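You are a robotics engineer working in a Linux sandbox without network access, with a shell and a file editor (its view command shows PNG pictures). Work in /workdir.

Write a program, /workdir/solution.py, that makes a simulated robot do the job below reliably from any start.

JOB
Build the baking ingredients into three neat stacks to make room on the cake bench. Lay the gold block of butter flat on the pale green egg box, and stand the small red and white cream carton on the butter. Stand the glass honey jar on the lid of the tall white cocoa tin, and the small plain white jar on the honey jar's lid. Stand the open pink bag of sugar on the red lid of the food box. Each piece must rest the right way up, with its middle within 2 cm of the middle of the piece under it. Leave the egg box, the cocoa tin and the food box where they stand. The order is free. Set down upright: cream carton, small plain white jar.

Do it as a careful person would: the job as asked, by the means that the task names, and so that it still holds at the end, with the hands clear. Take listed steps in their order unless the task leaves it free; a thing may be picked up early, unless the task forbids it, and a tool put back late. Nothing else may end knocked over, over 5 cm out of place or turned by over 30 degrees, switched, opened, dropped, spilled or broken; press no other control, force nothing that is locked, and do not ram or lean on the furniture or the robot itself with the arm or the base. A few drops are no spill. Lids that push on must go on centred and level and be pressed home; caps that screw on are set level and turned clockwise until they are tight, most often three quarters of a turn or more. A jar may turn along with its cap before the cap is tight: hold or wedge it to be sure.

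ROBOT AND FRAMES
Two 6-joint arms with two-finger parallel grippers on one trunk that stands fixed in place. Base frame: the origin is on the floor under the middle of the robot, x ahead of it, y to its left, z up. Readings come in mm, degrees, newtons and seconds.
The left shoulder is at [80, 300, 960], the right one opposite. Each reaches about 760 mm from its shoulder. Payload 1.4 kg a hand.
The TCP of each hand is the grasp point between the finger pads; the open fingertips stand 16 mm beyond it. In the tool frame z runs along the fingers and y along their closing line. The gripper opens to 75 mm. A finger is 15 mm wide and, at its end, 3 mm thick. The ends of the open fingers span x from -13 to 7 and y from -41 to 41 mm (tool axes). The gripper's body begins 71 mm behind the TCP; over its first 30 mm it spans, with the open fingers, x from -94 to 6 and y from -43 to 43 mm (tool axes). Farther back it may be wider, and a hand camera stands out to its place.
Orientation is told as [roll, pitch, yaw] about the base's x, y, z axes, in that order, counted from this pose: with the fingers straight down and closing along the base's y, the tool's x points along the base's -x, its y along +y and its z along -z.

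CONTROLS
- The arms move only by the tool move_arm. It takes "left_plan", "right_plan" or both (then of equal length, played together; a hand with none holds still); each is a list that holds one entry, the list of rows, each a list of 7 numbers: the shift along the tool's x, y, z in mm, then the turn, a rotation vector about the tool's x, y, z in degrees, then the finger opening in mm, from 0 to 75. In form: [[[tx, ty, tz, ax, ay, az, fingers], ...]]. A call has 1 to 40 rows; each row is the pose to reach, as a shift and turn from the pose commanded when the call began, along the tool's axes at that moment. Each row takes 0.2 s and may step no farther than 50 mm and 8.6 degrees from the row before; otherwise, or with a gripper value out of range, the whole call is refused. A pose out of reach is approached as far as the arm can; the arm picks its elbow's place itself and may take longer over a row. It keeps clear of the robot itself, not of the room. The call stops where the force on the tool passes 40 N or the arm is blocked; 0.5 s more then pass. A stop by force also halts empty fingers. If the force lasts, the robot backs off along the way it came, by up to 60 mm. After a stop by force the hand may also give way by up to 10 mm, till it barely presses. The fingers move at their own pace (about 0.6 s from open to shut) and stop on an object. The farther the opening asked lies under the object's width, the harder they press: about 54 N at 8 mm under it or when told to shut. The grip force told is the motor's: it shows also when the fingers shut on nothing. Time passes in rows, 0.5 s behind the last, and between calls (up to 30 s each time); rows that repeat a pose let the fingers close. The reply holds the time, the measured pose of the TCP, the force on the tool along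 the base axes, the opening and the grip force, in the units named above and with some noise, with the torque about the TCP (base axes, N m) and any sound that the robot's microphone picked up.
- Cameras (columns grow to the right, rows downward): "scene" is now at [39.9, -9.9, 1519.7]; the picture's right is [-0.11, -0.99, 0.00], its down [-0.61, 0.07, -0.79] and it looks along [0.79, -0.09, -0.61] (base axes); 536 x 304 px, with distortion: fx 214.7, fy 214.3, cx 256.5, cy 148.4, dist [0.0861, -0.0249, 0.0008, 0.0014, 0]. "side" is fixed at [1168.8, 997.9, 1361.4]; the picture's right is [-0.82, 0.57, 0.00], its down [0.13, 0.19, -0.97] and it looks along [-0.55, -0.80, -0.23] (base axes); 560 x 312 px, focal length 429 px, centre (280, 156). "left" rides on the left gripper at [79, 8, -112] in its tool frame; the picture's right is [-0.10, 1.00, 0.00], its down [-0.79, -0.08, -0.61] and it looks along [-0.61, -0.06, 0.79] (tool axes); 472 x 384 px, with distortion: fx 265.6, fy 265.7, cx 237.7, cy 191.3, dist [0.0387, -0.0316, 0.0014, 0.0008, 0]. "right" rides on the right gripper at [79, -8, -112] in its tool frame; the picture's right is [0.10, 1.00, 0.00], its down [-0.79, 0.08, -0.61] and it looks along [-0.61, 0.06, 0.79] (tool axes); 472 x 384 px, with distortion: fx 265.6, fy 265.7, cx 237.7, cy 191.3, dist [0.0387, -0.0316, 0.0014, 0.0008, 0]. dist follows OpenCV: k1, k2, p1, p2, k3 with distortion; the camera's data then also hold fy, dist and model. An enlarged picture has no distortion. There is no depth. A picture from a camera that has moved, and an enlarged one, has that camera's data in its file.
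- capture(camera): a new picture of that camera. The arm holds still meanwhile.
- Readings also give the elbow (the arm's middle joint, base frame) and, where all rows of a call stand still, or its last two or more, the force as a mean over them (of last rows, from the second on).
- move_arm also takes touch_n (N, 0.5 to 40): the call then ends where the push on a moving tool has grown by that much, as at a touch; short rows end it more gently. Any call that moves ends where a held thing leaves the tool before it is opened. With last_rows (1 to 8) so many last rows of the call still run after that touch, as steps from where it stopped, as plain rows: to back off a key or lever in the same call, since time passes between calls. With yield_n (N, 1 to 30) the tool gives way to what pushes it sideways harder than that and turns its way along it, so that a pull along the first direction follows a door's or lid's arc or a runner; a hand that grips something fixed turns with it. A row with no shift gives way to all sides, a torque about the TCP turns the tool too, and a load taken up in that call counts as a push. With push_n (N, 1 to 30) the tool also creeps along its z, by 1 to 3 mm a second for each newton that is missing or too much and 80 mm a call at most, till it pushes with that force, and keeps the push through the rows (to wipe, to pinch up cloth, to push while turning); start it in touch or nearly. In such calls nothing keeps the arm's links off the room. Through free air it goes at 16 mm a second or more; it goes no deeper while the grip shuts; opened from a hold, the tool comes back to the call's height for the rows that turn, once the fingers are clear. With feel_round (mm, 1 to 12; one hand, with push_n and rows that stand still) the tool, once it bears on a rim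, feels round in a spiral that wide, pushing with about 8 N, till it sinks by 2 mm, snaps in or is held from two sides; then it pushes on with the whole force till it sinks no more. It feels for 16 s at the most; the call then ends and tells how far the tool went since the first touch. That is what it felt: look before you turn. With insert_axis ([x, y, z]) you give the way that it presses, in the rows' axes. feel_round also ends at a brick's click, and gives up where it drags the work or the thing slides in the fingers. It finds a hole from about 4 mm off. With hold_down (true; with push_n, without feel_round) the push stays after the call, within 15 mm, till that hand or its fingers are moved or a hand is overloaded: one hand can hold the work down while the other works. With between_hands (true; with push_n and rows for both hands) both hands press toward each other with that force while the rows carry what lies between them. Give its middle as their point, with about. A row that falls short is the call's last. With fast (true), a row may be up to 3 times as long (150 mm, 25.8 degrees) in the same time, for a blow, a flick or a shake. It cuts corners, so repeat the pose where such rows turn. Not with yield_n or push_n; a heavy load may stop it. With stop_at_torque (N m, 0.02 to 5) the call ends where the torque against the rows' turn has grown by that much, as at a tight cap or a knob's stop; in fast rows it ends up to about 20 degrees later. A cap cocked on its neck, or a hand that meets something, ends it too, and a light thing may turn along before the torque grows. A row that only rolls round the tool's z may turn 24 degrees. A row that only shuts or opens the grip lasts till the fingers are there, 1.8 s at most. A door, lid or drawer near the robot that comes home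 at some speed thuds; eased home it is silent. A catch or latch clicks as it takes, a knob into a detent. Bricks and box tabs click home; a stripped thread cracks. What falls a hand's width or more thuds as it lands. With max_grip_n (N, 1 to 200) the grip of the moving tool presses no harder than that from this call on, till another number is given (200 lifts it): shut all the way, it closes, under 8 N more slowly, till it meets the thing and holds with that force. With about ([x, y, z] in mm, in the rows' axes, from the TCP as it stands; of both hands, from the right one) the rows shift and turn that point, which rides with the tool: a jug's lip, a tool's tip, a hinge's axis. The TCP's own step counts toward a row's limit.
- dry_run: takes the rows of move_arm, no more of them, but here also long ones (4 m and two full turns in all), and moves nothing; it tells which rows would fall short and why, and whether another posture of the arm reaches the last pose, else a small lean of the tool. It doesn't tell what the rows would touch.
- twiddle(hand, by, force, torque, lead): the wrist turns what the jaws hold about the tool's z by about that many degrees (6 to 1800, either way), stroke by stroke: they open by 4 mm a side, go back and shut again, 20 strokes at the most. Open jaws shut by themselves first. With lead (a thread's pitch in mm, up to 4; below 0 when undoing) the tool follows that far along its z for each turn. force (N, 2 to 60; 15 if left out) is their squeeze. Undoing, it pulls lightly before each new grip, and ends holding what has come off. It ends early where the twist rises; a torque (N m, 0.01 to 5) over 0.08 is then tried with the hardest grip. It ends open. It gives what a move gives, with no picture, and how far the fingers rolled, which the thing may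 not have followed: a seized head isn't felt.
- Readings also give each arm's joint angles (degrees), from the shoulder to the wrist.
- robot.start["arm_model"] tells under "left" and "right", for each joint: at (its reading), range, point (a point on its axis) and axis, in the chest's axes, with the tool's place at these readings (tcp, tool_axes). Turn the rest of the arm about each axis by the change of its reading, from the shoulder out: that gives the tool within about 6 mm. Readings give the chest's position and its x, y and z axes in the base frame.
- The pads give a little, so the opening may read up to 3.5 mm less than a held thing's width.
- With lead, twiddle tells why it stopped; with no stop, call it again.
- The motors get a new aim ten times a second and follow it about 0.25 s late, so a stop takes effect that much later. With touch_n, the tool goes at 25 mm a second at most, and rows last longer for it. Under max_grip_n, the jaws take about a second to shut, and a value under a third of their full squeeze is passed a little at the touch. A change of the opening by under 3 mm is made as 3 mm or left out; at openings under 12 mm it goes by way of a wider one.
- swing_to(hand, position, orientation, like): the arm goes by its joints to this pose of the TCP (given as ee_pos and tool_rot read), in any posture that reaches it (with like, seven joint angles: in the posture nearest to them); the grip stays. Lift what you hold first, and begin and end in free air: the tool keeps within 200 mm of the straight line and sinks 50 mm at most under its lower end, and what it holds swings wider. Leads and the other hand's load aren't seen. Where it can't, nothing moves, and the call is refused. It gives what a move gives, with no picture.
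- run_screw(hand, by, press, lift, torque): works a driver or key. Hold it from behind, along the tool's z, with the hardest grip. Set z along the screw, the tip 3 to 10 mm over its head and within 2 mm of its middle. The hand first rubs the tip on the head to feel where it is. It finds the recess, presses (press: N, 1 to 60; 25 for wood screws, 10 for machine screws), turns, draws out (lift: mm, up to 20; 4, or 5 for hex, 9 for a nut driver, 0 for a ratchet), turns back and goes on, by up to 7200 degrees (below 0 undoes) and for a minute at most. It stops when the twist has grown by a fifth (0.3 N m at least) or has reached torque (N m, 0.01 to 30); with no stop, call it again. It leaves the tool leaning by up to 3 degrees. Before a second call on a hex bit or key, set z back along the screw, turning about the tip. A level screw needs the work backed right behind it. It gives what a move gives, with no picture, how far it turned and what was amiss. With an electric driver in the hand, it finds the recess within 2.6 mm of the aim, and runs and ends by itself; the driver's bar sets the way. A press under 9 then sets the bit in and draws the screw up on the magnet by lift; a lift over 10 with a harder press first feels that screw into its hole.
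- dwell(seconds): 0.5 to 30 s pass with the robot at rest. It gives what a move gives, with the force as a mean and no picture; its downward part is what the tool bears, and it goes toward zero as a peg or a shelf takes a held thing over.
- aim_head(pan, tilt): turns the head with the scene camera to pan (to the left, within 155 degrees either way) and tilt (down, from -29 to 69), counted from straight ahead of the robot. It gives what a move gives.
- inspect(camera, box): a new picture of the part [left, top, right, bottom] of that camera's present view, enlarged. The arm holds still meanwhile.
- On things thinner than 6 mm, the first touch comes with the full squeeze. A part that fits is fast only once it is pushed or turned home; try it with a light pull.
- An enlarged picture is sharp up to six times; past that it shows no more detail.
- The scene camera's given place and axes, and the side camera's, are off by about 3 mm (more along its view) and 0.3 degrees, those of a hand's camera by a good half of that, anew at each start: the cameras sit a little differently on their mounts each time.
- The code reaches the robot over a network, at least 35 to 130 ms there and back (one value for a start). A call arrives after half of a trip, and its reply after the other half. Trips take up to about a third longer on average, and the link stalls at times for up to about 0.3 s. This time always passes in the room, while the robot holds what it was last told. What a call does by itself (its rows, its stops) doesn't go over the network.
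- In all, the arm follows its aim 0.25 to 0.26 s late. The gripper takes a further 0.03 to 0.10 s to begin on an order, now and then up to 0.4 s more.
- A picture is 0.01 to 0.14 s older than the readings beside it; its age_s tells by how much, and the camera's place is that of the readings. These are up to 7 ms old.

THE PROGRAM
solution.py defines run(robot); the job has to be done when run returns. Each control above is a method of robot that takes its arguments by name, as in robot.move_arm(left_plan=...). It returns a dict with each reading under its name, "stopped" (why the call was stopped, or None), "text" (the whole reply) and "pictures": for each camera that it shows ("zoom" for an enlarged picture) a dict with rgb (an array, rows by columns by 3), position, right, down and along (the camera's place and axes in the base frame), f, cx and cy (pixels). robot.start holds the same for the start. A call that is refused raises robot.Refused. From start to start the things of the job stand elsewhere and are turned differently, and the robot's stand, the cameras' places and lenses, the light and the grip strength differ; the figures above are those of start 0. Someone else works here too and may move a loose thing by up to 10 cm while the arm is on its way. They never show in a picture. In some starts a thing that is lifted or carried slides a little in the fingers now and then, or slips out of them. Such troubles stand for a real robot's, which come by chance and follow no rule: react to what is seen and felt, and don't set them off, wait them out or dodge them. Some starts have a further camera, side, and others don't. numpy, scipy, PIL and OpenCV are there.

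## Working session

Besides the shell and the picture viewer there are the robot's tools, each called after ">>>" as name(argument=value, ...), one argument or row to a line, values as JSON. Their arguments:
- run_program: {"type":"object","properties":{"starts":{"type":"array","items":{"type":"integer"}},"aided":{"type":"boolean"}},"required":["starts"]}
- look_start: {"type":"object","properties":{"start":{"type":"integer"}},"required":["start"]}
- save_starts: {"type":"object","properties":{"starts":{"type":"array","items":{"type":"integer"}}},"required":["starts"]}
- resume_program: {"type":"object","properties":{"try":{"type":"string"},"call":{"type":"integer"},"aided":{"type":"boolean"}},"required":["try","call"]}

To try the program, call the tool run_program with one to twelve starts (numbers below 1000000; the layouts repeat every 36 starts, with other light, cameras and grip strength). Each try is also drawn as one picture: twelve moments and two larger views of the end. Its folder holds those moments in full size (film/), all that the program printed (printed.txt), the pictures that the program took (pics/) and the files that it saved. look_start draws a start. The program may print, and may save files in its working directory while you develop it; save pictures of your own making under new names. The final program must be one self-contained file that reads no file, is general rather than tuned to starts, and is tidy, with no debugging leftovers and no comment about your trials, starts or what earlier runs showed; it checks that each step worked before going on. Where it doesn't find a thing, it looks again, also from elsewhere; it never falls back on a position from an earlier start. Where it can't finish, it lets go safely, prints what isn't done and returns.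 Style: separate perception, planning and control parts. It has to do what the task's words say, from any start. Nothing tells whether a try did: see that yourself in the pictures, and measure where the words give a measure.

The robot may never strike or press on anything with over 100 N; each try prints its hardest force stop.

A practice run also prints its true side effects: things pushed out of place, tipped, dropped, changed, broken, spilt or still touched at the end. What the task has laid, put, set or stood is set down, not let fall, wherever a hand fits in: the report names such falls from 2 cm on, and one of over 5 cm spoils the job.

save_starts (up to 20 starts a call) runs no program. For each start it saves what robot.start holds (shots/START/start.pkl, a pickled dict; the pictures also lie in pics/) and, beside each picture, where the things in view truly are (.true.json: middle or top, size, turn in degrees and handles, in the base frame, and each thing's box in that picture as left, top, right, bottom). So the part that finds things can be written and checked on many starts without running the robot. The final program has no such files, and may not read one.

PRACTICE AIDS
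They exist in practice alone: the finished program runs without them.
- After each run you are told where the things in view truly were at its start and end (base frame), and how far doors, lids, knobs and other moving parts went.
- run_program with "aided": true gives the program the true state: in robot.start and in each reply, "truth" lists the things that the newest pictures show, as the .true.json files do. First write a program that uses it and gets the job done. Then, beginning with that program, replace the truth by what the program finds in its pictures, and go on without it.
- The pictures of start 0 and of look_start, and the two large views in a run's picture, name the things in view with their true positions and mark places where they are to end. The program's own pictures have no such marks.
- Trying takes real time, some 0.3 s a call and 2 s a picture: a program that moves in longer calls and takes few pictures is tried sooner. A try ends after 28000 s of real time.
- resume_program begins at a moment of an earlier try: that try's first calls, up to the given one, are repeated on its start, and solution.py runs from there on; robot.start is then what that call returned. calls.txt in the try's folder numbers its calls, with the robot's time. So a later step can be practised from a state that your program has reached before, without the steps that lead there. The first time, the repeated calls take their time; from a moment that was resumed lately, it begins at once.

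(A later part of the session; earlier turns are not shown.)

>>> run_program(
  starts=[1,5,7],
  aided=true,
)

```text
start 1: the program ran to its end; ended at 587 s after 441 calls; force stops 0; side effects: food box was pushed out of place; picture: runs/010_start1/film.png
truly, at the start (base frame, mm): butter pack middle [494.0, 47.0, 930.0], turned 0.0 degrees; egg box middle [538.0, 161.0, 945.0], turned -176.0 degrees; light cream carton middle [452.0, 273.0, 976.0], turned -109.0 degrees; honey jar middle [424.0, -159.0, 958.0], turned -133.0 degrees; lid middle [573.0, -355.0, 1030.0], turned 156.0 degrees; small jar middle [480.0, -280.0, 943.0], turned -90.0 degrees; lid middle [424.0, -159.0, 1002.0], turned -133.0 degrees; bag of sugar middle [442.0, -57.0, 979.0], turned 0.0 degrees; lid middle [610.0, -40.0, 969.0], turned -90.0 degrees; jar lid middle [480.0, -280.0, 973.0], turned -90.0 degrees; lid middle [452.0, 273.0, 1041.0], turned -109.0 degrees; cocoa tin middle [573.0, -355.0, 973.0], turned 156.0 degrees; top tool unit drawer middle [612.0, -285.0, 780.0], slid to 0.0 (shut 0.0, open 475.0); second tool unit drawer middle [612.0, -285.0, 636.0], slid to 0.0 (shut 0.0, open 475.0); left tin cupboard door middle [414.0, 464.0, 511.0], turned to 0.0 degrees (shut 0.0, open 108.0); food box middle [610.0, -40.0, 940.0], turned -90.0 degrees
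truly, at the end (base frame, mm): butter pack middle [542.0, 153.0, 1000.0], turned 50.0 degrees; egg box middle [538.0, 161.0, 945.0], turned -176.0 degrees; light cream carton middle [534.0, 154.0, 1086.0], turned -107.0 degrees; honey jar middle [572.0, -355.0, 1087.0], turned -163.0 degrees; lid middle [573.0, -355.0, 1030.0], turned 155.0 degrees; small jar middle [573.0, -354.0, 1172.0], turned -103.0 degrees; lid middle [572.0, -355.0, 1132.0], turned -163.0 degrees; bag of sugar middle [687.0, -40.0, 979.0], turned 25.0 degrees; lid middle [784.0, -11.0, 969.0], turned -65.0 degrees
truly, parts that move: top tool unit drawer slides from 0 (shut) to 475 (open) mm: 0 at the start, 0 to 0 on the way, 0 at the end; second tool unit drawer slides from 0 (shut) to 475 (open) mm: 0 at the start, 0 to 0 on the way, 0 at the end; left tin cupboard door turns from 0 (shut) to 108 (open) degrees: 0 at the start, 0 to 0 on the way, 0 at the end; turntable plate turns from 0 (shut) to 360 (open) degrees: 0 at the start, 0 to 0 on the way, 0 at the end

start 5: the program ran to its end; ended at 471 s after 331 calls; force stops 0; side effects: honey jar tipped; food box was pushed out of place; honey jar was dropped, not set down; picture: runs/010_start5/film.png
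truly, at the start (base frame, mm): butter pack middle [505.0, 24.0, 930.0], turned 0.0 degrees; egg box middle [635.0, 135.0, 945.0], turned -81.0 degrees; light cream carton middle [518.0, 219.0, 976.0], turned 123.0 degrees; honey jar middle [534.0, -218.0, 958.0], turned 8.0 degrees; lid middle [652.0, -257.0, 1030.0], turned 19.0 degrees; small jar middle [530.0, -330.0, 943.0], turned -90.0 degrees; lid middle [534.0, -218.0, 1002.0], turned 8.0 degrees; bag of sugar middle [527.0, -98.0, 979.0], turned 0.0 degrees; lid middle [660.0, -90.0, 969.0], turned -90.0 degrees; jar lid middle [530.0, -330.0, 973.0], turned -90.0 degrees; lid middle [518.0, 219.0, 1041.0], turned 123.0 degrees; cocoa tin middle [652.0, -257.0, 973.0], turned 19.0 degrees; top tool unit drawer middle [662.0, -335.0, 780.0], slid to 0.0 (shut 0.0, open 475.0); food box middle [660.0, -90.0, 940.0], turned -90.0 degrees; left tin cupboard door middle [464.0, 414.0, 511.0], turned to 0.0 degrees (shut 0.0, open 108.0); second tool unit drawer middle [662.0, -335.0, 636.0], slid to 0.0 (shut 0.0, open 475.0)
truly, at the end (base frame, mm): butter pack middle [625.0, 138.0, 1000.0], turned 24.0 degrees; egg box middle [635.0, 135.0, 945.0], turned -81.0 degrees; light cream carton middle [619.0, 144.0, 1086.0], turned 71.0 degrees; honey jar middle [564.0, -307.0, 944.0], turned 27.0 degrees; lid middle [652.0, -257.0, 1030.0], turned 19.0 degrees; small jar middle [513.0, -340.0, 943.0], turned -89.0 degrees; lid middle [585.0, -347.0, 943.0], turned 27.0 degrees; bag of sugar middle [646.0, -90.0, 979.0], turned 17.0 degrees; lid middle [750.0, -84.0, 969.0], turned -74.0 degrees; jar lid middle [513.0, -340.0, 973.0], turned -89.0 degrees
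truly, parts that move: top tool unit drawer slides from 0 (shut) to 475 (open) mm: 0 at the start, 0 to 0 on the way, 0 at the end; left tin cupboard door turns from 0 (shut) to 108 (open) degrees: 0 at the start, 0 to 0 on the way, 0 at the end; second tool unit drawer slides from 0 (shut) to 475 (open) mm: 0 at the start, 0 to 0 on the way, 0 at the end; turntable plate turns from 0 (shut) to 360 (open) degrees: 0 at the start, 0 to 0 on the way, 0 at the end

start 7: the program ran to its end; ended at 629 s after 409 calls; force stops 0; side effects: none; picture: runs/010_start7/film.png
truly, at the start (base frame, mm): butter pack middle [421.0, 38.0, 930.0], turned 0.0 degrees; egg box middle [590.0, 164.0, 945.0], turned -101.0 degrees; light cream carton middle [413.0, 140.0, 976.0], turned -122.0 degrees; honey jar middle [408.0, -165.0, 958.0], turned -109.0 degrees; lid middle [596.0, -232.0, 1030.0], turned 79.0 degrees; small jar middle [480.0, -280.0, 943.0], turned -90.0 degrees; lid middle [408.0, -165.0, 1002.0], turned -109.0 degrees; bag of sugar middle [444.0, -71.0, 979.0], turned 0.0 degrees; lid middle [610.0, -40.0, 969.0], turned -90.0 degrees; jar lid middle [480.0, -280.0, 973.0], turned -90.0 degrees; lid middle [413.0, 140.0, 1041.0], turned -122.0 degrees; cocoa tin middle [596.0, -232.0, 973.0], turned 79.0 degrees; top tool unit drawer middle [612.0, -285.0, 780.0], slid to 0.0 (shut 0.0, open 475.0); second tool unit drawer middle [612.0, -285.0, 636.0], slid to 0.0 (shut 0.0, open 475.0); food box middle [610.0, -40.0, 940.0], turned -90.0 degrees; right tin cupboard door middle [414.0, 166.0, 511.0], turned to 0.0 degrees (shut 0.0, open 108.0)
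truly, at the end (base frame, mm): butter pack middle [587.0, 170.0, 1000.0], turned -36.0 degrees; egg box middle [590.0, 164.0, 945.0], turned -101.0 degrees; light cream carton middle [413.0, 140.0, 976.0], turned -122.0 degrees; honey jar middle [408.0, -165.0, 958.0], turned -109.0 degrees; lid middle [596.0, -232.0, 1030.0], turned 79.0 degrees; small jar middle [480.0, -280.0, 943.0], turned -90.0 degrees; lid middle [408.0, -165.0, 1002.0], turned -109.0 degrees; bag of sugar middle [444.0, -71.0, 979.0], turned 0.0 degrees; lid middle [610.0, -40.0, 969.0], turned -90.0 degrees; jar lid middle [480.0, -280.0, 973.0], turned -90.0 degrees
truly, parts that move: top tool unit drawer slides from 0 (shut) to 475 (open) mm: 0 at the start, 0 to 0 on the way, 0 at the end; second tool unit drawer slides from 0 (shut) to 475 (open) mm: 0 at the start, 0 to 0 on the way, 0 at the end; right tin cupboard door turns from 0 (shut) to 108 (open) degrees: 0 at the start, 0 to 0 on the way, 0 at the end; turntable plate turns from 0 (shut) to 360 (open) degrees: -0.4 at the start, -0.4 to -0.4 on the way, -0.4 at the end
```

```bash
cd /workdir; cut -c1-230 runs/010_start1/log.txt | grep -v '  go ' | sed -n 1,75p
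```

```text
[ 104.9 #68] SEEN food  0.85 [-6.6 -1.9  0. ]0d | egg b 0.38 [-6.6 -2.9  0. ]-0d | cream 0.34 [-5.6 -2.1  0. ]-0d | bag o 0.30 [-7.  -3.1  0. ]-0d | butte 0.42 [-6.9 -1.6  0. ]-0d | cocoa 0.31 [-9.9 -1.1  0. ] | honey 0.13 [-7.  -
[ 104.9 #68] MOVE honey jar:right grip[91.  0. 60.] pick[ 417.  -160.4 1001.    24. ] place[ 563.1 -356.1 1129.5   -6. ] cost 0.0
[ 120.1 #70]  settled r at[ 354.1 -188.3 1041.1] err[-0.4 -0.3 -0.1 -0.1 -0.1  0. ] lag[-0.1  2.4 -2.5 -0.1  0.   0.5] open 75.0 f[ 0.7 -0.3  2.6]
[ 120.1 #72] SEEN honey 0.12 [0.5 1.6 0. ]
Trouble: the honey jar has been moved.
[ 121.8 #73]  fingers (75.0,) {} r at[ 353.9 -188.  1041. ] err[-0.2 -0.6 -0.  -0.1 -0.1 -0. ] lag[-0.1  2.4 -2.5 -0.1  0.   0.5] open 75.0 f[-0.4 -0.7  0.8] 0.1
[ 131.2 #81] SEEN food  0.83 [-6.6 -1.9  0. ]0d | egg b 0.39 [-6.6 -2.9  0. ]-0d | cream 0.34 [-5.6 -2.1  0. ]-0d | bag o 0.32 [-7.  -3.1  0. ]-0d | butte 0.43 [-6.9 -1.6  0. ]-0d | cocoa 0.32 [-9.6 -1.1  0. ] | honey 0.12 [-7.  -
[ 131.2 #81] MOVE honey jar:right grip[91.  0. 60.] pick[ 417.  -160.4 1001.    24. ] place[ 563.4 -356.1 1129.5   -6. ] cost 0.0
[ 140.5 #82]  settled r at[ 354.1 -188.8 1040.3] err[-0.3  0.2  0.7  0.2  0.   0.3] lag[-0.1  2.4 -2.5 -0.1  0.   0.5] open 75.0 f[-0.4 -1.9  1.1]
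[ 140.5 #84] SEEN honey 0.15 [-0.9  2.8  0. ]
[ 146.4 #89]  settled r at[ 372.9 -179.3 1033.6] err[-0.4  0.5 -0.6  0.   0.4  0.2] lag[-1.   0.1  1.1  0.2 -0.3 -0.1] open 75.0 f[2.3 0.4 1. ]
[ 150.2 #91]  settled r at[ 424.  -156.  1001.3] err[-0.8 -0.2 -0.3 -0.1 -0.  -0.1] lag[ 3.3  3.4  3.9  0.3 -0.9 -0.1] open 75.0 f[-3.2 -0.8 -1.6]
[ 152.0 #92]  fingers (0.0,) {'max_grip_n': 50} r at[ 425.4 -155.3 1003.1] err[-2.2 -0.8 -2.1 -0.   0.5  0.2] lag[ 3.3  3.4  3.9  0.3 -0.9 -0.1] open 56.4 f[-1.4 -0.5  0.1] 45.8
      truth honey jar: [424.0, -159.0, 958.0] -> [409.0, -164.0, 960.0] foot 908.0 yaw -133.0 tilt 5
      truth honey jar: [409.0, -164.0, 960.0] -> [415.0, -161.0, 973.0] foot 922.0 yaw -133.0 tilt 4
      truth honey jar: [415.0, -161.0, 973.0] -> [421.0, -159.0, 977.0] foot 928.0 yaw -133.0 tilt 1
[ 160.0 #101]  settled r at[ 422.8 -156.4 1023.9] err[ 0.3  0.2  7.1 -0.1  0.   0.1] lag[14.7  3.4 35.   3.4 -8.3 -0. ] open 56.4 f[ 2.2  3.  -3.1]
      truth honey jar: [420.0, -160.0, 978.0] -> [563.0, -343.0, 1110.0] foot 1059.0 yaw -163.0 tilt 4
      truth honey jar: [563.0, -343.0, 1110.0] -> [563.0, -351.0, 1107.0] foot 1058.0 yaw -163.0 tilt 2
      truth honey jar: [563.0, -351.0, 1107.0] -> [561.0, -353.0, 1096.0] foot 1046.0 yaw -163.0 tilt 2
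      truth honey jar: [561.0, -353.0, 1096.0] -> [558.0, -354.0, 1096.0] foot 1047.0 yaw -163.0 tilt 2
      truth honey jar: [559.0, -355.0, 1096.0] -> [559.0, -352.0, 1096.0] foot 1047.0 yaw -163.0 tilt 1
[ 172.6 #110]  settled r at[ 563.3 -356.7 1142.7] err[ 0.1  0.6 16.8  0.2 -0.5 -0. ] lag[ 6.1  2.2 35.  -1.  -9.   0.2] open 56.4 f[ 2.1  0.1 -3.8]
      truth honey jar: [559.0, -352.0, 1096.0] -> [560.0, -352.0, 1087.0] foot 1039.0 yaw -163.0 tilt 1
[ 177.2 #116]  lowered True r at[ 563.3 -355.9 1133.2] err[ 0.1 -0.2  1.3  0.3  1.  -0.1] lag[ 6.3  1.8 35.  -0.7 -7.7  0.1] open 56.4 f[-0.9  0.4 -3.9]
      truth honey jar: [560.0, -352.0, 1087.0] -> [557.0, -352.0, 1087.0] foot 1039.0 yaw -163.0 tilt 1
[ 179.8 #118]  fingers (75.0,) {} r at[ 560.8 -355.6 1133. ] err[ 2.4 -0.3  0.2  0.2  0.  -0.1] lag[0. 0. 0. 0. 0. 0.] open 75.0 f[-3.9  1.  -3.2] 0.1
[ 188.9 #126] SEEN food  0.84 [-6.6 -1.9  0. ]0d | egg b 0.39 [-6.6 -2.9  0. ]-0d | cream 0.35 [-5.6 -2.1  0. ]-0d | bag o 0.30 [-7.  -3.1  0. ]-0d | butte 0.42 [-6.9 -1.6  0. ]-0d | cocoa 0.09 [-9.6 -1.1  0. ] | honey 0.14 [ 1.9 
[ 188.9 #126] MOVE bag of sugar:right grip[70.  0. 85.] pick[435.  -60.1 980.   -0.2] place[ 603.4  -41.9 1048.    24. ] cost 2.0
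[ 198.9 #128]  settled r at[355.3 -60.2 988.4] err[-0.   0.4 -1.5 -0.1  0.2  0. ] lag[ 0.7  2.   0.6  0.4 -0.   0. ] open 75.0 f[-1.7 -2.3  1.8]
[ 198.9 #130] SEEN bag o 0.24 [-6.5 -4.5  0. ]-6d
[ 202.0 #132]  settled r at[372.3 -54.2 984.5] err[-0.2 -0.4  1.1 -0.1 -0.   0.1] lag[ 2.8 -1.  -0.2  0.3 -0.2 -0.9] open 75.0 f[-1.8 -3.  -1.6]
[ 209.0 #137]  settled r at[436.  -60.6 979.3] err[-0.4 -0.8  0.7  0.2 -0.1 -0.2] lag[ 0.8 -5.7  2.7 -0.2 -0.5 -0.6] open 75.0 f[ 2.8  3.7 -1.1]
      truth bag of sugar: [442.0, -57.0, 979.0] -> [441.0, -59.0, 979.0] foot 910.0 yaw -2.0 tilt 0
[ 211.0 #138]  fingers (0.0,) {'max_grip_n': 50} r at[435.8 -58.8 980.4] err[-0.3 -2.7 -0.4 -0.2  0.2 -0.9] lag[ 0.8 -5.7  2.7 -0.2 -0.5 -0.6] open 60.3 f[3.1 4.3 1.1] 45.0
      truth bag of sugar: [441.0, -59.0, 979.0] -> [436.0, -63.0, 981.0] foot 910.0 yaw -2.0 tilt 3
      truth bag of sugar: [436.0, -63.0, 981.0] -> [437.0, -64.0, 982.0] foot 910.0 yaw -3.0 tilt 6
      truth bag of sugar: [437.0, -64.0, 982.0] -> [440.0, -66.0, 985.0] foot 912.0 yaw -4.0 tilt 5
      truth bag of sugar: [440.0, -66.0, 985.0] -> [442.0, -64.0, 983.0] foot 910.0 yaw -4.0 tilt 4
[ 219.0 #147]  settled r at[435.9 -61.8 988. ] err[-0.3  0.3 22.   1.3  0.   0.1] lag[ 6.5 10.1 35.   9.  -9.  -0.4] open 60.1 f[ 0.8  0.7 -8.2]
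      truth bag of sugar: [441.0, -62.0, 983.0] -> [594.0, -40.0, 982.0] foot 910.0 yaw 24.0 tilt 4
      truth food box: [610.0, -40.0, 940.0] -> [696.0, -36.0, 940.0] foot 910.0 yaw -79.0 tilt 0
      ! stopped stopped in row 17 (right hand): the arm was blocked; the commanded pose is now the measured one
Trouble: the right arm stopped: stopped in row 17 (right hand): the arm was blocked; the commanded pose is now the measured one.
      truth bag of sugar: [594.0, -40.0, 982.0] -> [594.0, -36.0, 979.0] foot 910.0 yaw 23.0 tilt 0
[ 226.6 #151]  fingers (75.0,) {} r at[590.1 -37.7 986.4] err[ 13.2  -4.2  91.6   1.1 -10.1   0.9] lag[0. 0. 0. 0. 0. 0.] open 74.8 f[-0.5 -0.1  0.8] 0.1
[ 237.0 #164] SEEN food  0.71 [-6.6 -2.5  0. ]-1d | egg b 0.38 [-6.6 -2.9  0. ]-0d | cream 0.35 [-5.6 -2.1  0. ]-0d | bag o 0.32 [-6.1 -3.2  0. ]-1d | butte 0.44 [-6.9 -1.6  0. ]-0d | cocoa 0.11 [-9.6 -1.1  0. ] | honey 0.26 [-7.5
[ 237.0 #164] MOVE bag of sugar:right grip[80. 18. 75.] pick[571.3 -46.  990.   22.2] place[ 673.   -45.8 1058.    24. ] cost 4.9
[ 253.1 #169]  settled r at[ 499.7  -74.6 1008.9] err[-0.  -0.5  1.8  0.4 -0.2 -0.2] lag[-2.5  2.  -7.8 -1.9  1.7  0.8] open 74.8 f[-1.5 -0.6 -0.3]
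[ 253.1 #171] SEEN bag o 0.30 [-6.1 -1.7  0. ]-5d
[ 256.0 #173]  settled r at[ 511.2  -62.3 1005.7] err[ 0.7  0.4  0.9  0.2 -0.2  0.2] lag[-2.   2.9 -7.5 -1.   1.7  0.1] open 74.8 f[-4.5 -2.  -0.1]
[ 259.7 #175]  settled r at[571.1 -42.7 990.2] err[-0.4 -0.5 -0.2 -0.2 -0.3 -0.1] lag[  0.   -2.5 -12.   -1.7   2.    0.4] open 74.8 f[-5.1 -2.6  0.3]
[ 261.5 #176]  fingers (0.0,) {'max_grip_n': 50} r at[570.8 -41.7 989.3] err[-0.  -1.5  0.7 -0.  -0.3 -0.6] lag[  0.   -2.5 -12.   -1.7   2.    0.4] open 60.5 f[-4.2 -1.7 -0.5] 45.9
      truth bag of sugar: [593.0, -36.0, 979.0] -> [588.0, -39.0, 980.0] foot 910.0 yaw 21.0 tilt 1
      truth bag of sugar: [588.0, -39.0, 980.0] -> [589.0, -42.0, 979.0] foot 910.0 yaw 20.0 tilt 0
      ! stopped stopped in row 2 (right hand): the arm was blocked; the commanded pose is now the measured one
Trouble: the right arm stopped: stopped in row 2 (right hand): the arm was blocked; the commanded pose is now the measured one.
[ 268.6 #183]  fingers (75.0,) {} r at[565.7 -45.8 990.6] err[ 5.1  2.6 29.4  1.2 -2.3 -0.1] lag[0. 0. 0. 0. 0. 0.] open 75.0 f[ 0.1 -0.6  0.4] 0.1
      truth bag of sugar: [590.0, -42.0, 979.0] -> [588.0, -44.0, 979.0] foot 910.0 yaw 22.0 tilt 0
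[ 278.2 #196] SEEN food  0.71 [-6.6 -2.5  0. ]-1d | egg b 0.38 [-6.6 -2.9  0. ]-0d | cream 0.34 [-5.6 -2.1  0. ]-0d | bag o 0.33 [-5.9 -3.1  0. ]-0d | butte 0.44 [-6.9 -1.6  0. ]-0d | cocoa 0.11 [-9.6 -1.1  0. ] | honey 0.28 [-6.4
[ 278.2 #196] MOVE bag of sugar:right grip[80. 18. 75.] pick[565.4 -53.8 990.   21.9] place[ 673.   -45.8 1058.    24. ] cost 4.9
[ 291.1 #198]  settled r at[ 494.2  -83.6 1010.1] err[-0.5  1.1  0.6  0.4  0.3 -0. ] lag[ 0.3  5.  -2.1  0.5  0.4  0.7] open 75.0 f[-2.4 -2.8  0.6]
[ 291.1 #200] SEEN bag o 0.31 [-5.9 -1.6  0. ]-5d
[ 299.0 #207]  settled r at[ 505.1  -68.8 1004.7] err[ 0.9 -0.6  1.9  0.1 -0.2 -0.1] lag[-2.2  0.9 -2.8  0.6  1.   0. ] open 75.0 f[-0.5 -1.  -1. ]
[ 304.7 #211]  settled r at[565.8 -51.5 989.7] err[-0.8  0.6  0.3  0.1 -0.  -0.2] lag[ 0.3  0.6 -5.1 -0.2  1.  -0.1] open 75.0 f[-3.2 -2.2  0.1]
[ 306.5 #212]  fingers (0.0,) {'max_grip_n': 50} r at[565.7 -51.1 989.6] err[-0.8  0.2  0.4  0.1 -0.1 -0.4] lag[ 0.3  0.6 -5.1 -0.2  1.  -0.1] open 60.5 f[-3.5 -2.2  0.4] 44.9
      truth bag of sugar: [587.0, -44.0, 979.0] -> [582.0, -47.0, 980.0] foot 910.0 yaw 20.0 tilt 1
      truth bag of sugar: [582.0, -47.0, 980.0] -> [583.0, -48.0, 979.0] foot 910.0 yaw 20.0 tilt 1
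      truth bag of sugar: [584.0, -47.0, 979.0] -> [586.0, -47.0, 979.0] foot 910.0 yaw 19.0 tilt 0
[ 314.5 #221]  settled r at[564.9 -50.9 992.4] err[ 0.1 -0.  27.6  0.1 -1.   0.4] lag[18.2  6.3 35.   6.6 -9.  -0.9] open 59.9 f[-5.7 -3.  -4.7]
      truth bag of sugar: [587.0, -47.0, 979.0] -> [693.0, -38.0, 989.0] foot 913.0 yaw 25.0 tilt 8
      truth food box: [696.0, -36.0, 940.0] -> [784.0, -11.0, 940.0] foot 910.0 yaw -66.0 tilt 0
      truth bag of sugar: [693.0, -38.0, 989.0] -> [690.0, -40.0, 982.0] foot 910.0 yaw 24.0 tilt 3
      ! stopped stopped in row 2 (right hand): the arm was blocked; the commanded pose is now the measured one
Trouble: the right arm stopped: stopped in row 2 (right hand): the arm was blocked; the commanded pose is now the measured one.
```

View /workdir/runs/010_start1/film.png

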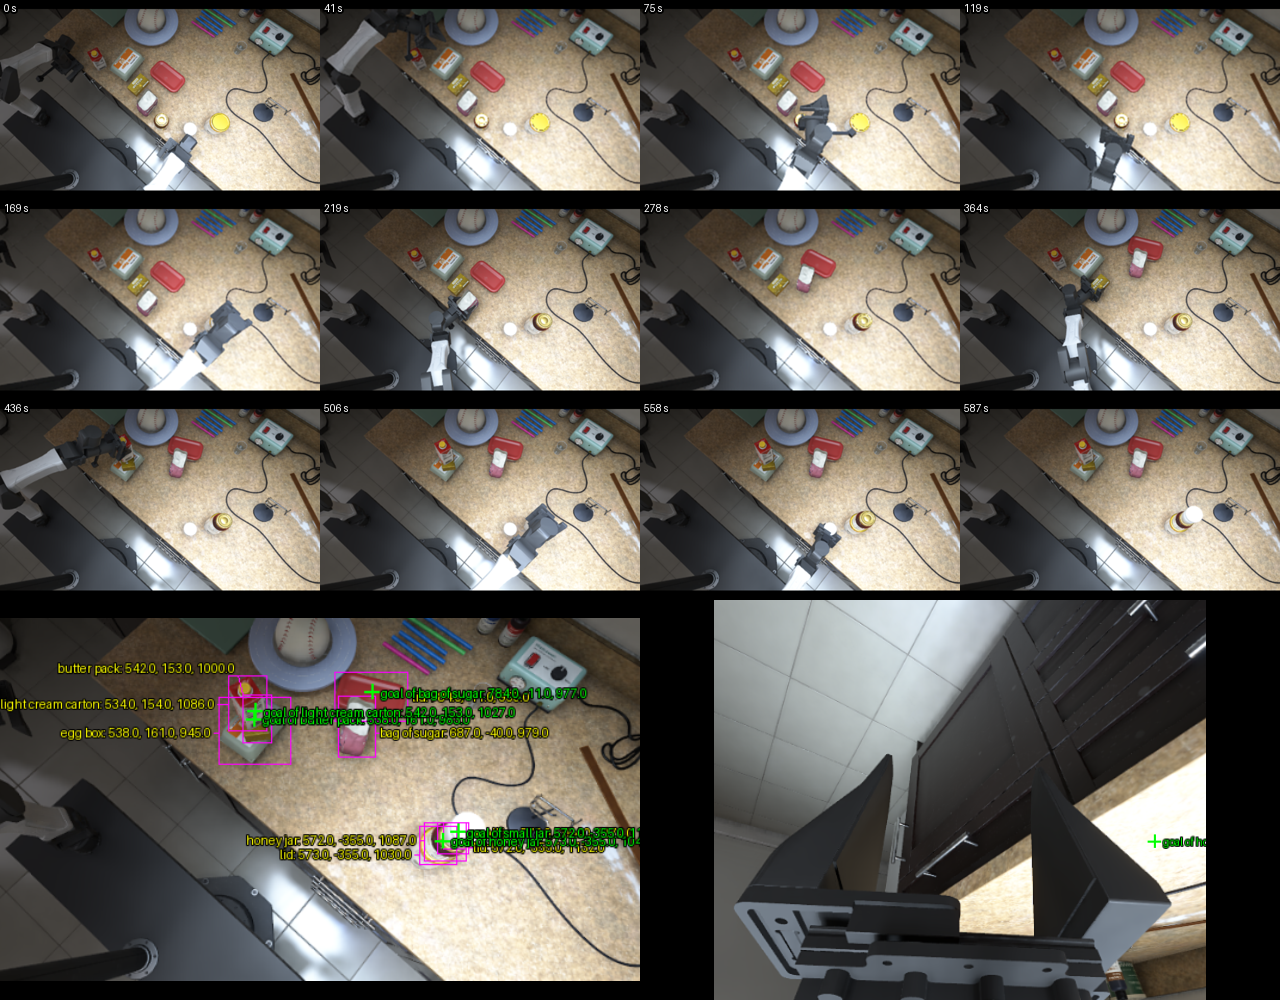

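```bash
cd /workdir; grep END runs/010_start*/log.txt; awk '/^\[ 211.0/,/^\[ 226.6/' runs/010_start1/log.txt | cut -c1-190; awk '/^\[ 261.5/,/^\[ 268.6/' runs/010_start1/log.txt | cut -c1-190; sed -n '140,150p;177,183p' runs/010_start1/calls.txt | cut -c1-200
```

```text
runs/010_start1/log.txt:[ 587.0 #441] END cpu 88.734198961
runs/010_start5/log.txt:[ 470.5 #331] END cpu 86.883104649
runs/010_start7/log.txt:[ 629.4 #409] END cpu 86.018658305
[ 211.0 #138]  fingers (0.0,) {'max_grip_n': 50} r at[435.8 -58.8 980.4] err[-0.3 -2.7 -0.4 -0.2  0.2 -0.9] lag[ 0.8 -5.7  2.7 -0.2 -0.5 -0.6] open 60.3 f[3.1 4.3 1.1] 45.0
      truth bag of sugar: [441.0, -59.0, 979.0] -> [436.0, -63.0, 981.0] foot 910.0 yaw -2.0 tilt 3
[ 213.0 #141]   go 1 10.0 r at[431.  -63.2 983.4] err[ 4.5  1.7 26.6  2.1 -2.9 -1.3] lag[ 0.8 -5.7  2.7 -0.2 -0.5 -0.6] open 60.1 f[ 0.2  0.7 -6. ]
      truth bag of sugar: [436.0, -63.0, 981.0] -> [437.0, -64.0, 982.0] foot 910.0 yaw -3.0 tilt 6
[ 214.0 #142]   go 1 10.0 r at[432.  -64.  985.7] err[ 3.5  2.6 24.3  4.4 -4.  -1. ] lag[ 5.3 -4.  29.3  1.9 -3.3 -1.9] open 60.1 f[-0.5  0.1 -9.8]
      truth bag of sugar: [437.0, -64.0, 982.0] -> [440.0, -66.0, 985.0] foot 912.0 yaw -4.0 tilt 5
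[ 215.0 #143]   go 1 10.0 r at[434.9 -65.6 989.3] err[ 0.6  4.1 20.7  2.9 -1.5  0.6] lag[ 8.8 -1.4 35.   6.3 -7.3 -2.8] open 60.1 f[-0.5  1.1 -6.6]
      truth bag of sugar: [440.0, -66.0, 985.0] -> [442.0, -64.0, 983.0] foot 910.0 yaw -4.0 tilt 4
[ 216.0 #144]   go 1 10.0 r at[436.7 -63.9 987.4] err[-1.1  2.4 22.6  1.4 -0.4  0.6] lag[ 9.5  2.7 35.   9.  -8.8 -2.3] open 60.1 f[-2.6 -2.  -6.7]
[ 217.0 #145]   go 1 10.0 r at[436.9 -64.4 987.4] err[-1.3  2.9 22.6  1.4 -0.4  0.6] lag[ 8.3  5.1 35.   9.  -9.  -1.7] open 60.1 f[ 0.5 -0.8 -6.8]
[ 218.0 #146]   go 1 10.0 r at[436.1 -63.6 987.5] err[-0.5  2.1 22.5  1.3 -0.2  0.6] lag[ 7.  8. 35.  9. -9. -1.] open 60.1 f[-0.3 -0.7 -6.5]
[ 219.0 #147]   go 1 10.0 r at[435.9 -61.8 988. ] err[-0.3  0.3 22.   1.3  0.   0.1] lag[ 6.5 10.1 35.   9.  -9.  -0.4] open 60.1 f[ 0.8  0.7 -8.2]
[ 219.0 #147]  settled r at[435.9 -61.8 988. ] err[-0.3  0.3 22.   1.3  0.   0.1] lag[ 6.5 10.1 35.   9.  -9.  -0.4] open 60.1 f[ 0.8  0.7 -8.2]
      truth bag of sugar: [441.0, -62.0, 983.0] -> [594.0, -40.0, 982.0] foot 910.0 yaw 24.0 tilt 4
      truth food box: [610.0, -40.0, 940.0] -> [696.0, -36.0, 940.0] foot 910.0 yaw -79.0 tilt 0
      ! stopped stopped in row 17 (right hand): the arm was blocked; the commanded pose is now the measured one
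Trouble: the right arm stopped: stopped in row 17 (right hand): the arm was blocked; the commanded pose is now the measured one.
      truth bag of sugar: [594.0, -40.0, 982.0] -> [594.0, -36.0, 979.0] foot 910.0 yaw 23.0 tilt 0
[ 226.6 #151]  fingers (75.0,) {} r at[590.1 -37.7 986.4] err[ 13.2  -4.2  91.6   1.1 -10.1   0.9] lag[0. 0. 0. 0. 0. 0.] open 74.8 f[-0.5 -0.1  0.8] 0.1
[ 261.5 #176]  fingers (0.0,) {'max_grip_n': 50} r at[570.8 -41.7 989.3] err[-0.  -1.5  0.7 -0.  -0.3 -0.6] lag[  0.   -2.5 -12.   -1.7   2.    0.4] open 60.5 f[-4.2 -1.7 -0.5] 45.9
[ 263.5 #179]   go 1 10.0 r at[569.4 -40.6 991.1] err[ 1.3 -2.5 28.9  0.7 -3.3 -0.6] lag[  0.   -2.5 -12.   -1.7   2.    0.4] open 60.1 f[ 1.5  1.9 -3.4]
      truth bag of sugar: [593.0, -36.0, 979.0] -> [588.0, -39.0, 980.0] foot 910.0 yaw 21.0 tilt 1
[ 264.5 #180]   go 1 10.0 r at[564.7 -43.5 993.1] err[ 6.1  0.4 26.9  1.6 -4.4 -0.6] lag[ 1.4 -5.  16.9 -0.9 -1.3 -0.3] open 60.1 f[ 5.   2.6 -6. ]
[ 265.5 #181]   go 1 10.0 r at[564.7 -44.2 993.7] err[ 6.   1.1 26.3  1.7 -3.5 -0.7] lag[ 7.4 -4.7 35.   0.6 -5.6 -0.9] open 60.1 f[ 5.5  4.2 -5.1]
      truth bag of sugar: [588.0, -39.0, 980.0] -> [589.0, -42.0, 979.0] foot 910.0 yaw 20.0 tilt 0
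      ! stopped stopped in row 2 (right hand): the arm was blocked; the commanded pose is now the measured one
Trouble: the right arm stopped: stopped in row 2 (right hand): the arm was blocked; the commanded pose is now the measured one.
[ 268.6 #183]  fingers (75.0,) {} r at[565.7 -45.8 990.6] err[ 5.1  2.6 29.4  1.2 -2.3 -0.1] lag[0. 0. 0. 0. 0. 0.] open 75.0 f[ 0.1 -0.6  0.4] 0.1
140 211.2 s capture
141 213.0 s move_arm
142 214.0 s move_arm
143 215.0 s move_arm
144 216.0 s move_arm
145 217.0 s move_arm
146 218.0 s move_arm
147 219.0 s move_arm
148 219.1 s capture
149 219.2 s capture
150 225.0 s move_arm
177 261.6 s capture
178 261.7 s capture
179 263.5 s move_arm
180 264.5 s move_arm
181 265.5 s move_arm
182 267.0 s move_arm
183 268.6 s move_arm
```

```bash
cd /workdir; for s in 5 7; do echo == $s; grep -v '  go \|SEEN food' runs/010_start$s/log.txt | grep 'MOVE\|Trouble\|lowered\|fingers (0\|LOST\|!' | cut -c1-190 | head -42; done; grep 'SEEN food' runs/010_start7/log.txt | head -2
```

```text
== 5
[ 102.8 #64] MOVE butter:left grip[26.  0. 70.] pick[500.9  23.6 936.    0.4] place[ 630.1  133.4 1006.    24. ] cost 3.4
[ 135.0 #82]  fingers (0.0,) {'max_grip_n': 30} l at[501.4  23.  935.4] err[-0.5 -0.5  0.6  0.1  0.1 -0.1] lag[ 0.3  3.5 -6.1  0.6  0.4  0.6] open 61.8 f[-1.7  1.7 -0.6] 30.6
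[ 151.9 #99]  lowered True l at[ 630.3  135.  1022.3] err[ -0.2  -1.6 -11.3   0.3   0.6  -0.1] lag[ 4.8  3.  34.5 -1.5 -4.9  1.4] open 61.8 f[ 3.3 -2.8 -0.5]
      ! left hand out of reach, approached as far as the arm can row 1 (row 1: the arm can't take that pose from this posture; short by 0.0 mm and 3.0 degrees)
[ 164.7 #109] MOVE bag of sugar:right grip[70. 10. 75.] pick[512.  -98.3 980.   -2. ] place[ 646.9  -95.5 1048.    18. ] cost 1.4
[ 189.8 #126]  fingers (0.0,) {'max_grip_n': 50} r at[511.8 -99.  979. ] err[ 0.1  0.8  1.   0.  -0.1  0.5] lag[-1.9  1.7  2.5  0.1  0.1 -0.4] open 60.0 f[ 2.3 -0.3 -0.5] 49.9
      ! stopped stopped in row 16 (right hand): the arm was blocked; the commanded pose is now the measured one
Trouble: the right arm stopped: stopped in row 16 (right hand): the arm was blocked; the commanded pose is now the measured one.
      ! right hand out of reach, approached as far as the arm can row 1 (row 1: the arm can't take that pose from this posture; short by 0.0 mm and 3.0 degrees)
[ 213.9 #150] MOVE cream carton:left grip[70.  0. 70.] pick[512.9 217.5 980.   33. ] place[ 619.9  137.9 1089.5  -18. ] cost 2.5
[ 241.6 #169]  fingers (0.0,) {'max_grip_n': 35} l at[513.6 217.2 980. ] err[-0.7  0.3  0.   0.1  0.1 -0. ] lag[ 2.1 -5.3  0.5 -1.8 -3.6  0.3] open 55.2 f[ 2.6 -0.9 -0.1] 30.5
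[ 261.2 #188]  lowered True l at[ 620.3  138.9 1092.4] err[-0.4 -0.9  2.1  0.4  0.6 -0.1] lag[-1.7 -0.3 35.  -2.7 -9.2  0.1] open 55.2 f[ 4.7 -1.2 -1.6]
[ 274.2 #198] MOVE honey jar:right grip[91.  0. 75.] pick[ 529.9 -221.2 1001.    12. ] place[ 647.6 -259.5 1129.5    6. ] cost 0.0
[ 295.7 #212]  fingers (0.0,) {'max_grip_n': 50} r at[ 530.5 -219.9 1003.5] err[-0.6 -1.3 -2.5 -0.1  0.3 -0.2] lag[-4.1  1.8 -8.6  0.2 -0.6  0.1] open 57.6 f[-2.1 -1.6  0.7] 50.4
      ! stopped stopped in row 8 (right hand): the held thing left the tool; the commanded pose is now the measured one
Trouble: the right arm stopped: stopped in row 8 (right hand): the held thing left the tool; the commanded pose is now the measured one.
[ 317.9 #236] MOVE honey jar:right grip[91.  0. 75.] pick[ 617.7 -234.6 1129.5    6. ] place[ 648.1 -259.9 1129.5    6. ] cost 0.0
Trouble: the honey jar has been moved.
[ 339.0 #250] MOVE honey jar:right grip[91.  0. 75.] pick[ 618.  -235.  1129.5    6. ] place[ 647.6 -259.5 1129.5    6. ] cost 0.0
Trouble: the honey jar has been moved.
[ 358.3 #263] MOVE honey jar:right grip[91.  0. 75.] pick[ 618.  -235.  1129.5    6. ] place[ 647.6 -259.5 1129.5    6. ] cost 0.0
Trouble: the honey jar has been moved.
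[ 376.7 #275] MOVE honey jar:right grip[91.  0. 75.] pick[ 618.  -235.  1129.5    6. ] place[ 647.6 -259.5 1129.5    6. ] cost 0.0
Trouble: the honey jar has been moved.
[ 395.7 #288] MOVE honey jar:right grip[91.  0. 75.] pick[ 618.  -235.  1129.5    6. ] place[ 647.6 -259.5 1129.5    6. ] cost 0.0
Trouble: the honey jar has been moved.
[ 414.3 #300] MOVE honey jar:right grip[91.  0. 75.] pick[ 618.  -235.  1129.5    6. ] place[ 647.6 -259.5 1129.5    6. ] cost 0.0
Trouble: the honey jar has been moved.
[ 432.1 #312] MOVE honey jar:right grip[91.  0. 75.] pick[ 618.  -235.  1129.5    6. ] place[ 647.6 -259.5 1129.5    6. ] cost 0.0
Trouble: the honey jar has been moved.
[ 450.7 #324] MOVE honey jar:right grip[91.  0. 75.] pick[ 618.  -235.  1129.5    6. ] place[ 647.6 -259.5 1129.5    6. ] cost 0.0
Trouble: the honey jar has been moved.
== 7
      ! right hand out of reach, approached as far as the arm can row 23 (row 23: joint 4 at its end (1 is at the shoulder); short by 4.0 mm and 4.0 degrees)
      ! right hand out of reach, approached as far as the arm can row 20 (row 20: the arm can't take that pose from this posture; short by 3.0 mm and 1.0 degrees)
[ 100.1 #58] MOVE butter:left grip[26.  0. 80.] pick[423.9  37.  936.    1.1] place[ 592.5  162.6 1006.   -36. ] cost 3.0
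[ 129.2 #73]  fingers (0.0,) {'max_grip_n': 30} l at[425.4  34.3 937.2] err[-1.5  1.7 -1.2  0.2  0.2  0.2] lag[ 3.  -0.8 -0.5  0.1 -0.2 -0.1] open 61.9 f[-2.8  2.7  1.2] 30.3
[ 150.2 #92]  lowered True l at[ 593.7  164.9 1008.1] err[-1.2 -2.3 -9.1 -0.   1.  -0.3] lag[ 4.6 -1.7 19.7 -0.5 -3.6 -0.2] open 61.9 f[-1.3  0.1  0.9]
[ 164.8 #100] MOVE honey jar:right grip[91.  0. 75.] pick[ 411.6 -166.5 1001.    18. ] place[ 600.4 -233.5 1129.5    6. ] cost 0.0
[ 190.5 #115]  fingers (0.0,) {'max_grip_n': 50} r at[ 412.6 -167.8 1000.7] err[-1.   0.2  0.3  0.2  0.2 -0.1] lag[-4.  -2.3  3.1  2.1  3.1 -6.4] open 0.0 f[1.1 1.1 1.1] 44.3
Trouble: the right hand does not hold the honey jar.
[ 201.3 #122] MOVE honey jar:right grip[91.  0. 75.] pick[ 411.6 -166.1 1001.    18. ] place[ 600.4 -233.5 1129.5    6. ] cost 0.0
[ 231.4 #142]  fingers (0.0,) {'max_grip_n': 50} r at[ 413.1 -169.2 1000.5] err[-1.5  1.7  0.5  0.1  0.1  0.5] lag[-4.6 -2.7  1.5  2.   4.  -6.8] open 0.0 f[ 1.5  1.  -0.3] 44.5
Trouble: the right hand does not hold the honey jar.
[ 242.4 #149] MOVE honey jar:right grip[91.  0. 75.] pick[ 411.6 -166.1 1001.    18. ] place[ 600.4 -233.5 1129.5    6. ] cost 0.0
[ 271.4 #168]  fingers (0.0,) {'max_grip_n': 50} r at[ 410.6 -167.9  998.6] err[ 1.   0.4  2.4  0.2 -0.4 -0.2] lag[-5.8 -0.4  1.1  2.   3.8 -6.3] open 0.0 f[ 0.6  0.2 -0.1] 45.0
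Trouble: the right hand does not hold the honey jar.
[ 282.2 #175] MOVE honey jar:right grip[91.  0. 75.] pick[ 411.6 -166.1 1001.    18. ] place[ 600.4 -233.5 1129.5    6. ] cost 0.0
[ 309.0 #191]  fingers (0.0,) {'max_grip_n': 50} r at[ 413.5 -167.6 1004.9] err[-1.9  0.  -3.9 -0.4  0.6  0.5] lag[-0.  -2.5  6.3  2.6  2.9 -6.9] open 0.0 f[-1.3  0.2 -0.5] 35.6
Trouble: the right hand does not hold the honey jar.
      ! right hand out of reach, approached as far as the arm can row 23 (row 23: joint 4 at its end (1 is at the shoulder); short by 8.0 mm and 3.0 degrees)
[ 319.7 #198] MOVE honey jar:right grip[91.  0. 75.] pick[ 411.6 -166.1 1001.    18. ] place[ 600.4 -233.5 1129.5    6. ] cost 0.0
[ 351.4 #220]  fingers (0.0,) {'max_grip_n': 50} r at[ 411.  -168.5  999.2] err[ 0.6  0.9  1.8  0.1 -0.2 -0. ] lag[  3.2 -17.5   8.7   4.    4.2  -8.2] open 0.0 f[ 0.9  0.  -0.3] 43.9
Trouble: the right hand does not hold the honey jar.
      ! right hand out of reach, approached as far as the arm can row 23 (row 23: joint 4 at its end (1 is at the shoulder); short by 11.0 mm and 3.0 degrees)
[ 362.3 #227] MOVE honey jar:right grip[91.  0. 75.] pick[ 411.6 -166.1 1001.    18. ] place[ 600.4 -233.5 1129.5    6. ] cost 0.0
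[ 396.1 #251]  fingers (0.0,) {'max_grip_n': 50} r at[ 413.5 -148.3 1003.2] err[ -1.9 -19.3  -2.2  -0.4   0.2  -1.9] lag[ 19.1 -20.   19.2   6.6   5.4  -9. ] open 0.0 f[-0.3 -0.2 -0.4] 23.9
Trouble: the right hand does not hold the honey jar.
      ! right hand out of reach, approached as far as the arm can row 22 (row 22: joint 4 at its end (1 is at the shoulder); short by 10.0 mm and 3.0 degrees)
[ 406.4 #258] MOVE honey jar:right grip[91.  0. 75.] pick[ 411.6 -166.1 1001.    18. ] place[ 600.4 -233.5 1129.5    6. ] cost 0.0
[ 440.3 #282]  fingers (0.0,) {'max_grip_n': 50} r at[ 387.4 -114.2  996.3] err[ 24.2 -53.4   4.7   1.2  -0.1  -6.2] lag[ 20.  -20.   35.    9.    7.9  -9. ] open 0.0 f[-2.4 -1.2 -1.3] 37.9
Trouble: the right hand does not hold the honey jar.
      ! right hand out of reach, approached as far as the arm can row 22 (row 22: joint 4 at its end (1 is at the shoulder); short by 15.0 mm and 5.0 degrees)
[ 451.1 #289] MOVE honey jar:right grip[91.  0. 75.] pick[ 411.6 -166.1 1001.    18. ] place[ 600.4 -233.5 1129.5    6. ] cost 0.0
[ 485.1 #313]  fingers (0.0,) {'max_grip_n': 50} r at[355.6 -77.1 968.9] err[ 55.9 -90.3  32.1   5.9   1.6 -11.7] lag[ 20. -20.  35.   9.   9.  -9.] open 0.0 f[-0.1 -0.9 -1. ] 44.6
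Trouble: the right hand does not hold the honey jar.
[ 495.9 #320] MOVE honey jar:right grip[91.  0. 75.] pick[ 411.4 -166.6 1001.    18. ] place[ 600.4 -233.5 1129.5    6. ] cost 0.0
[ 529.7 #344]  fingers (0.0,) {'max_grip_n': 50} r at[354.8 -77.2 967.7] err[ 56.7 -90.3  33.3   5.9   1.5 -11.7] lag[ 20. -20.  35.   9.   9.  -9.] open 0.0 f[-1.1 -0.8 -1.7] 43.9
Trouble: the right hand does not hold the honey jar.
[ 540.7 #351] MOVE honey jar:right grip[91.  0. 75.] pick[ 411.4 -166.6 1001.    18. ] place[ 600.4 -233.5 1129.5    6. ] cost 0.0
[ 574.0 #375]  fingers (0.0,) {'max_grip_n': 50} r at[355.5 -75.2 971.5] err[ 56.  -92.3  29.5   5.7   2.1 -11.6] lag[ 20. -20.  35.   9.   9.  -9.] open 0.0 f[-1.2 -0.5  0.5] 37.5
Trouble: the right hand does not hold the honey jar.
[ 584.9 #382] MOVE honey jar:right grip[91.  0. 75.] pick[ 411.4 -166.6 1001.    18. ] place[ 600.4 -233.5 1129.5    6. ] cost 0.0
[ 618.4 #406]  fingers (0.0,) {'max_grip_n': 50} r at[355.3 -76.2 970.5] err[ 56.1 -91.2  30.5   5.7   2.  -11.5] lag[ 20. -20.  35.   9.   9.  -9.] open 0.0 f[-2.3 -1.7 -0.8] 44.5
Trouble: the right hand does not hold the honey jar.
[ 100.1 #58] SEEN food  0.84 [3.5 0.  0. ]0d | egg b 0.35 [ 2.5 -1.4  0. ]-0d | cream 0.38 [ 2.  -2.2  0. ]1d | bag o 0.28 [ 2.2 -2.1  0. ]1d | butte 0.67 [ 2.9 -1.   0. ]1d | cocoa 0.50 [ 4.4 -1.5  0. ] | honey 0.10 [ 3.1 -1.5  0. ] | small 0.46 [ 4.  -2.1  0. ]
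[ 164.8 #100] SEEN food  0.84 [3.5 0.  0. ]0d | egg b 0.22 [ 2.5 -1.4  0. ]-0d | cream 0.41 [ 2.  -2.2  0. ]1d | bag o 0.27 [ 2.2 -2.1  0. ]1d | butte 0.52 [ 2.1 -0.3  0. ]1d | cocoa 0.50 [ 4.4 -1.5  0. ] | honey 0.10 [ 3.6 -1.5  0. ] | small 0.44 [ 4.  -2.1  0. ]
```

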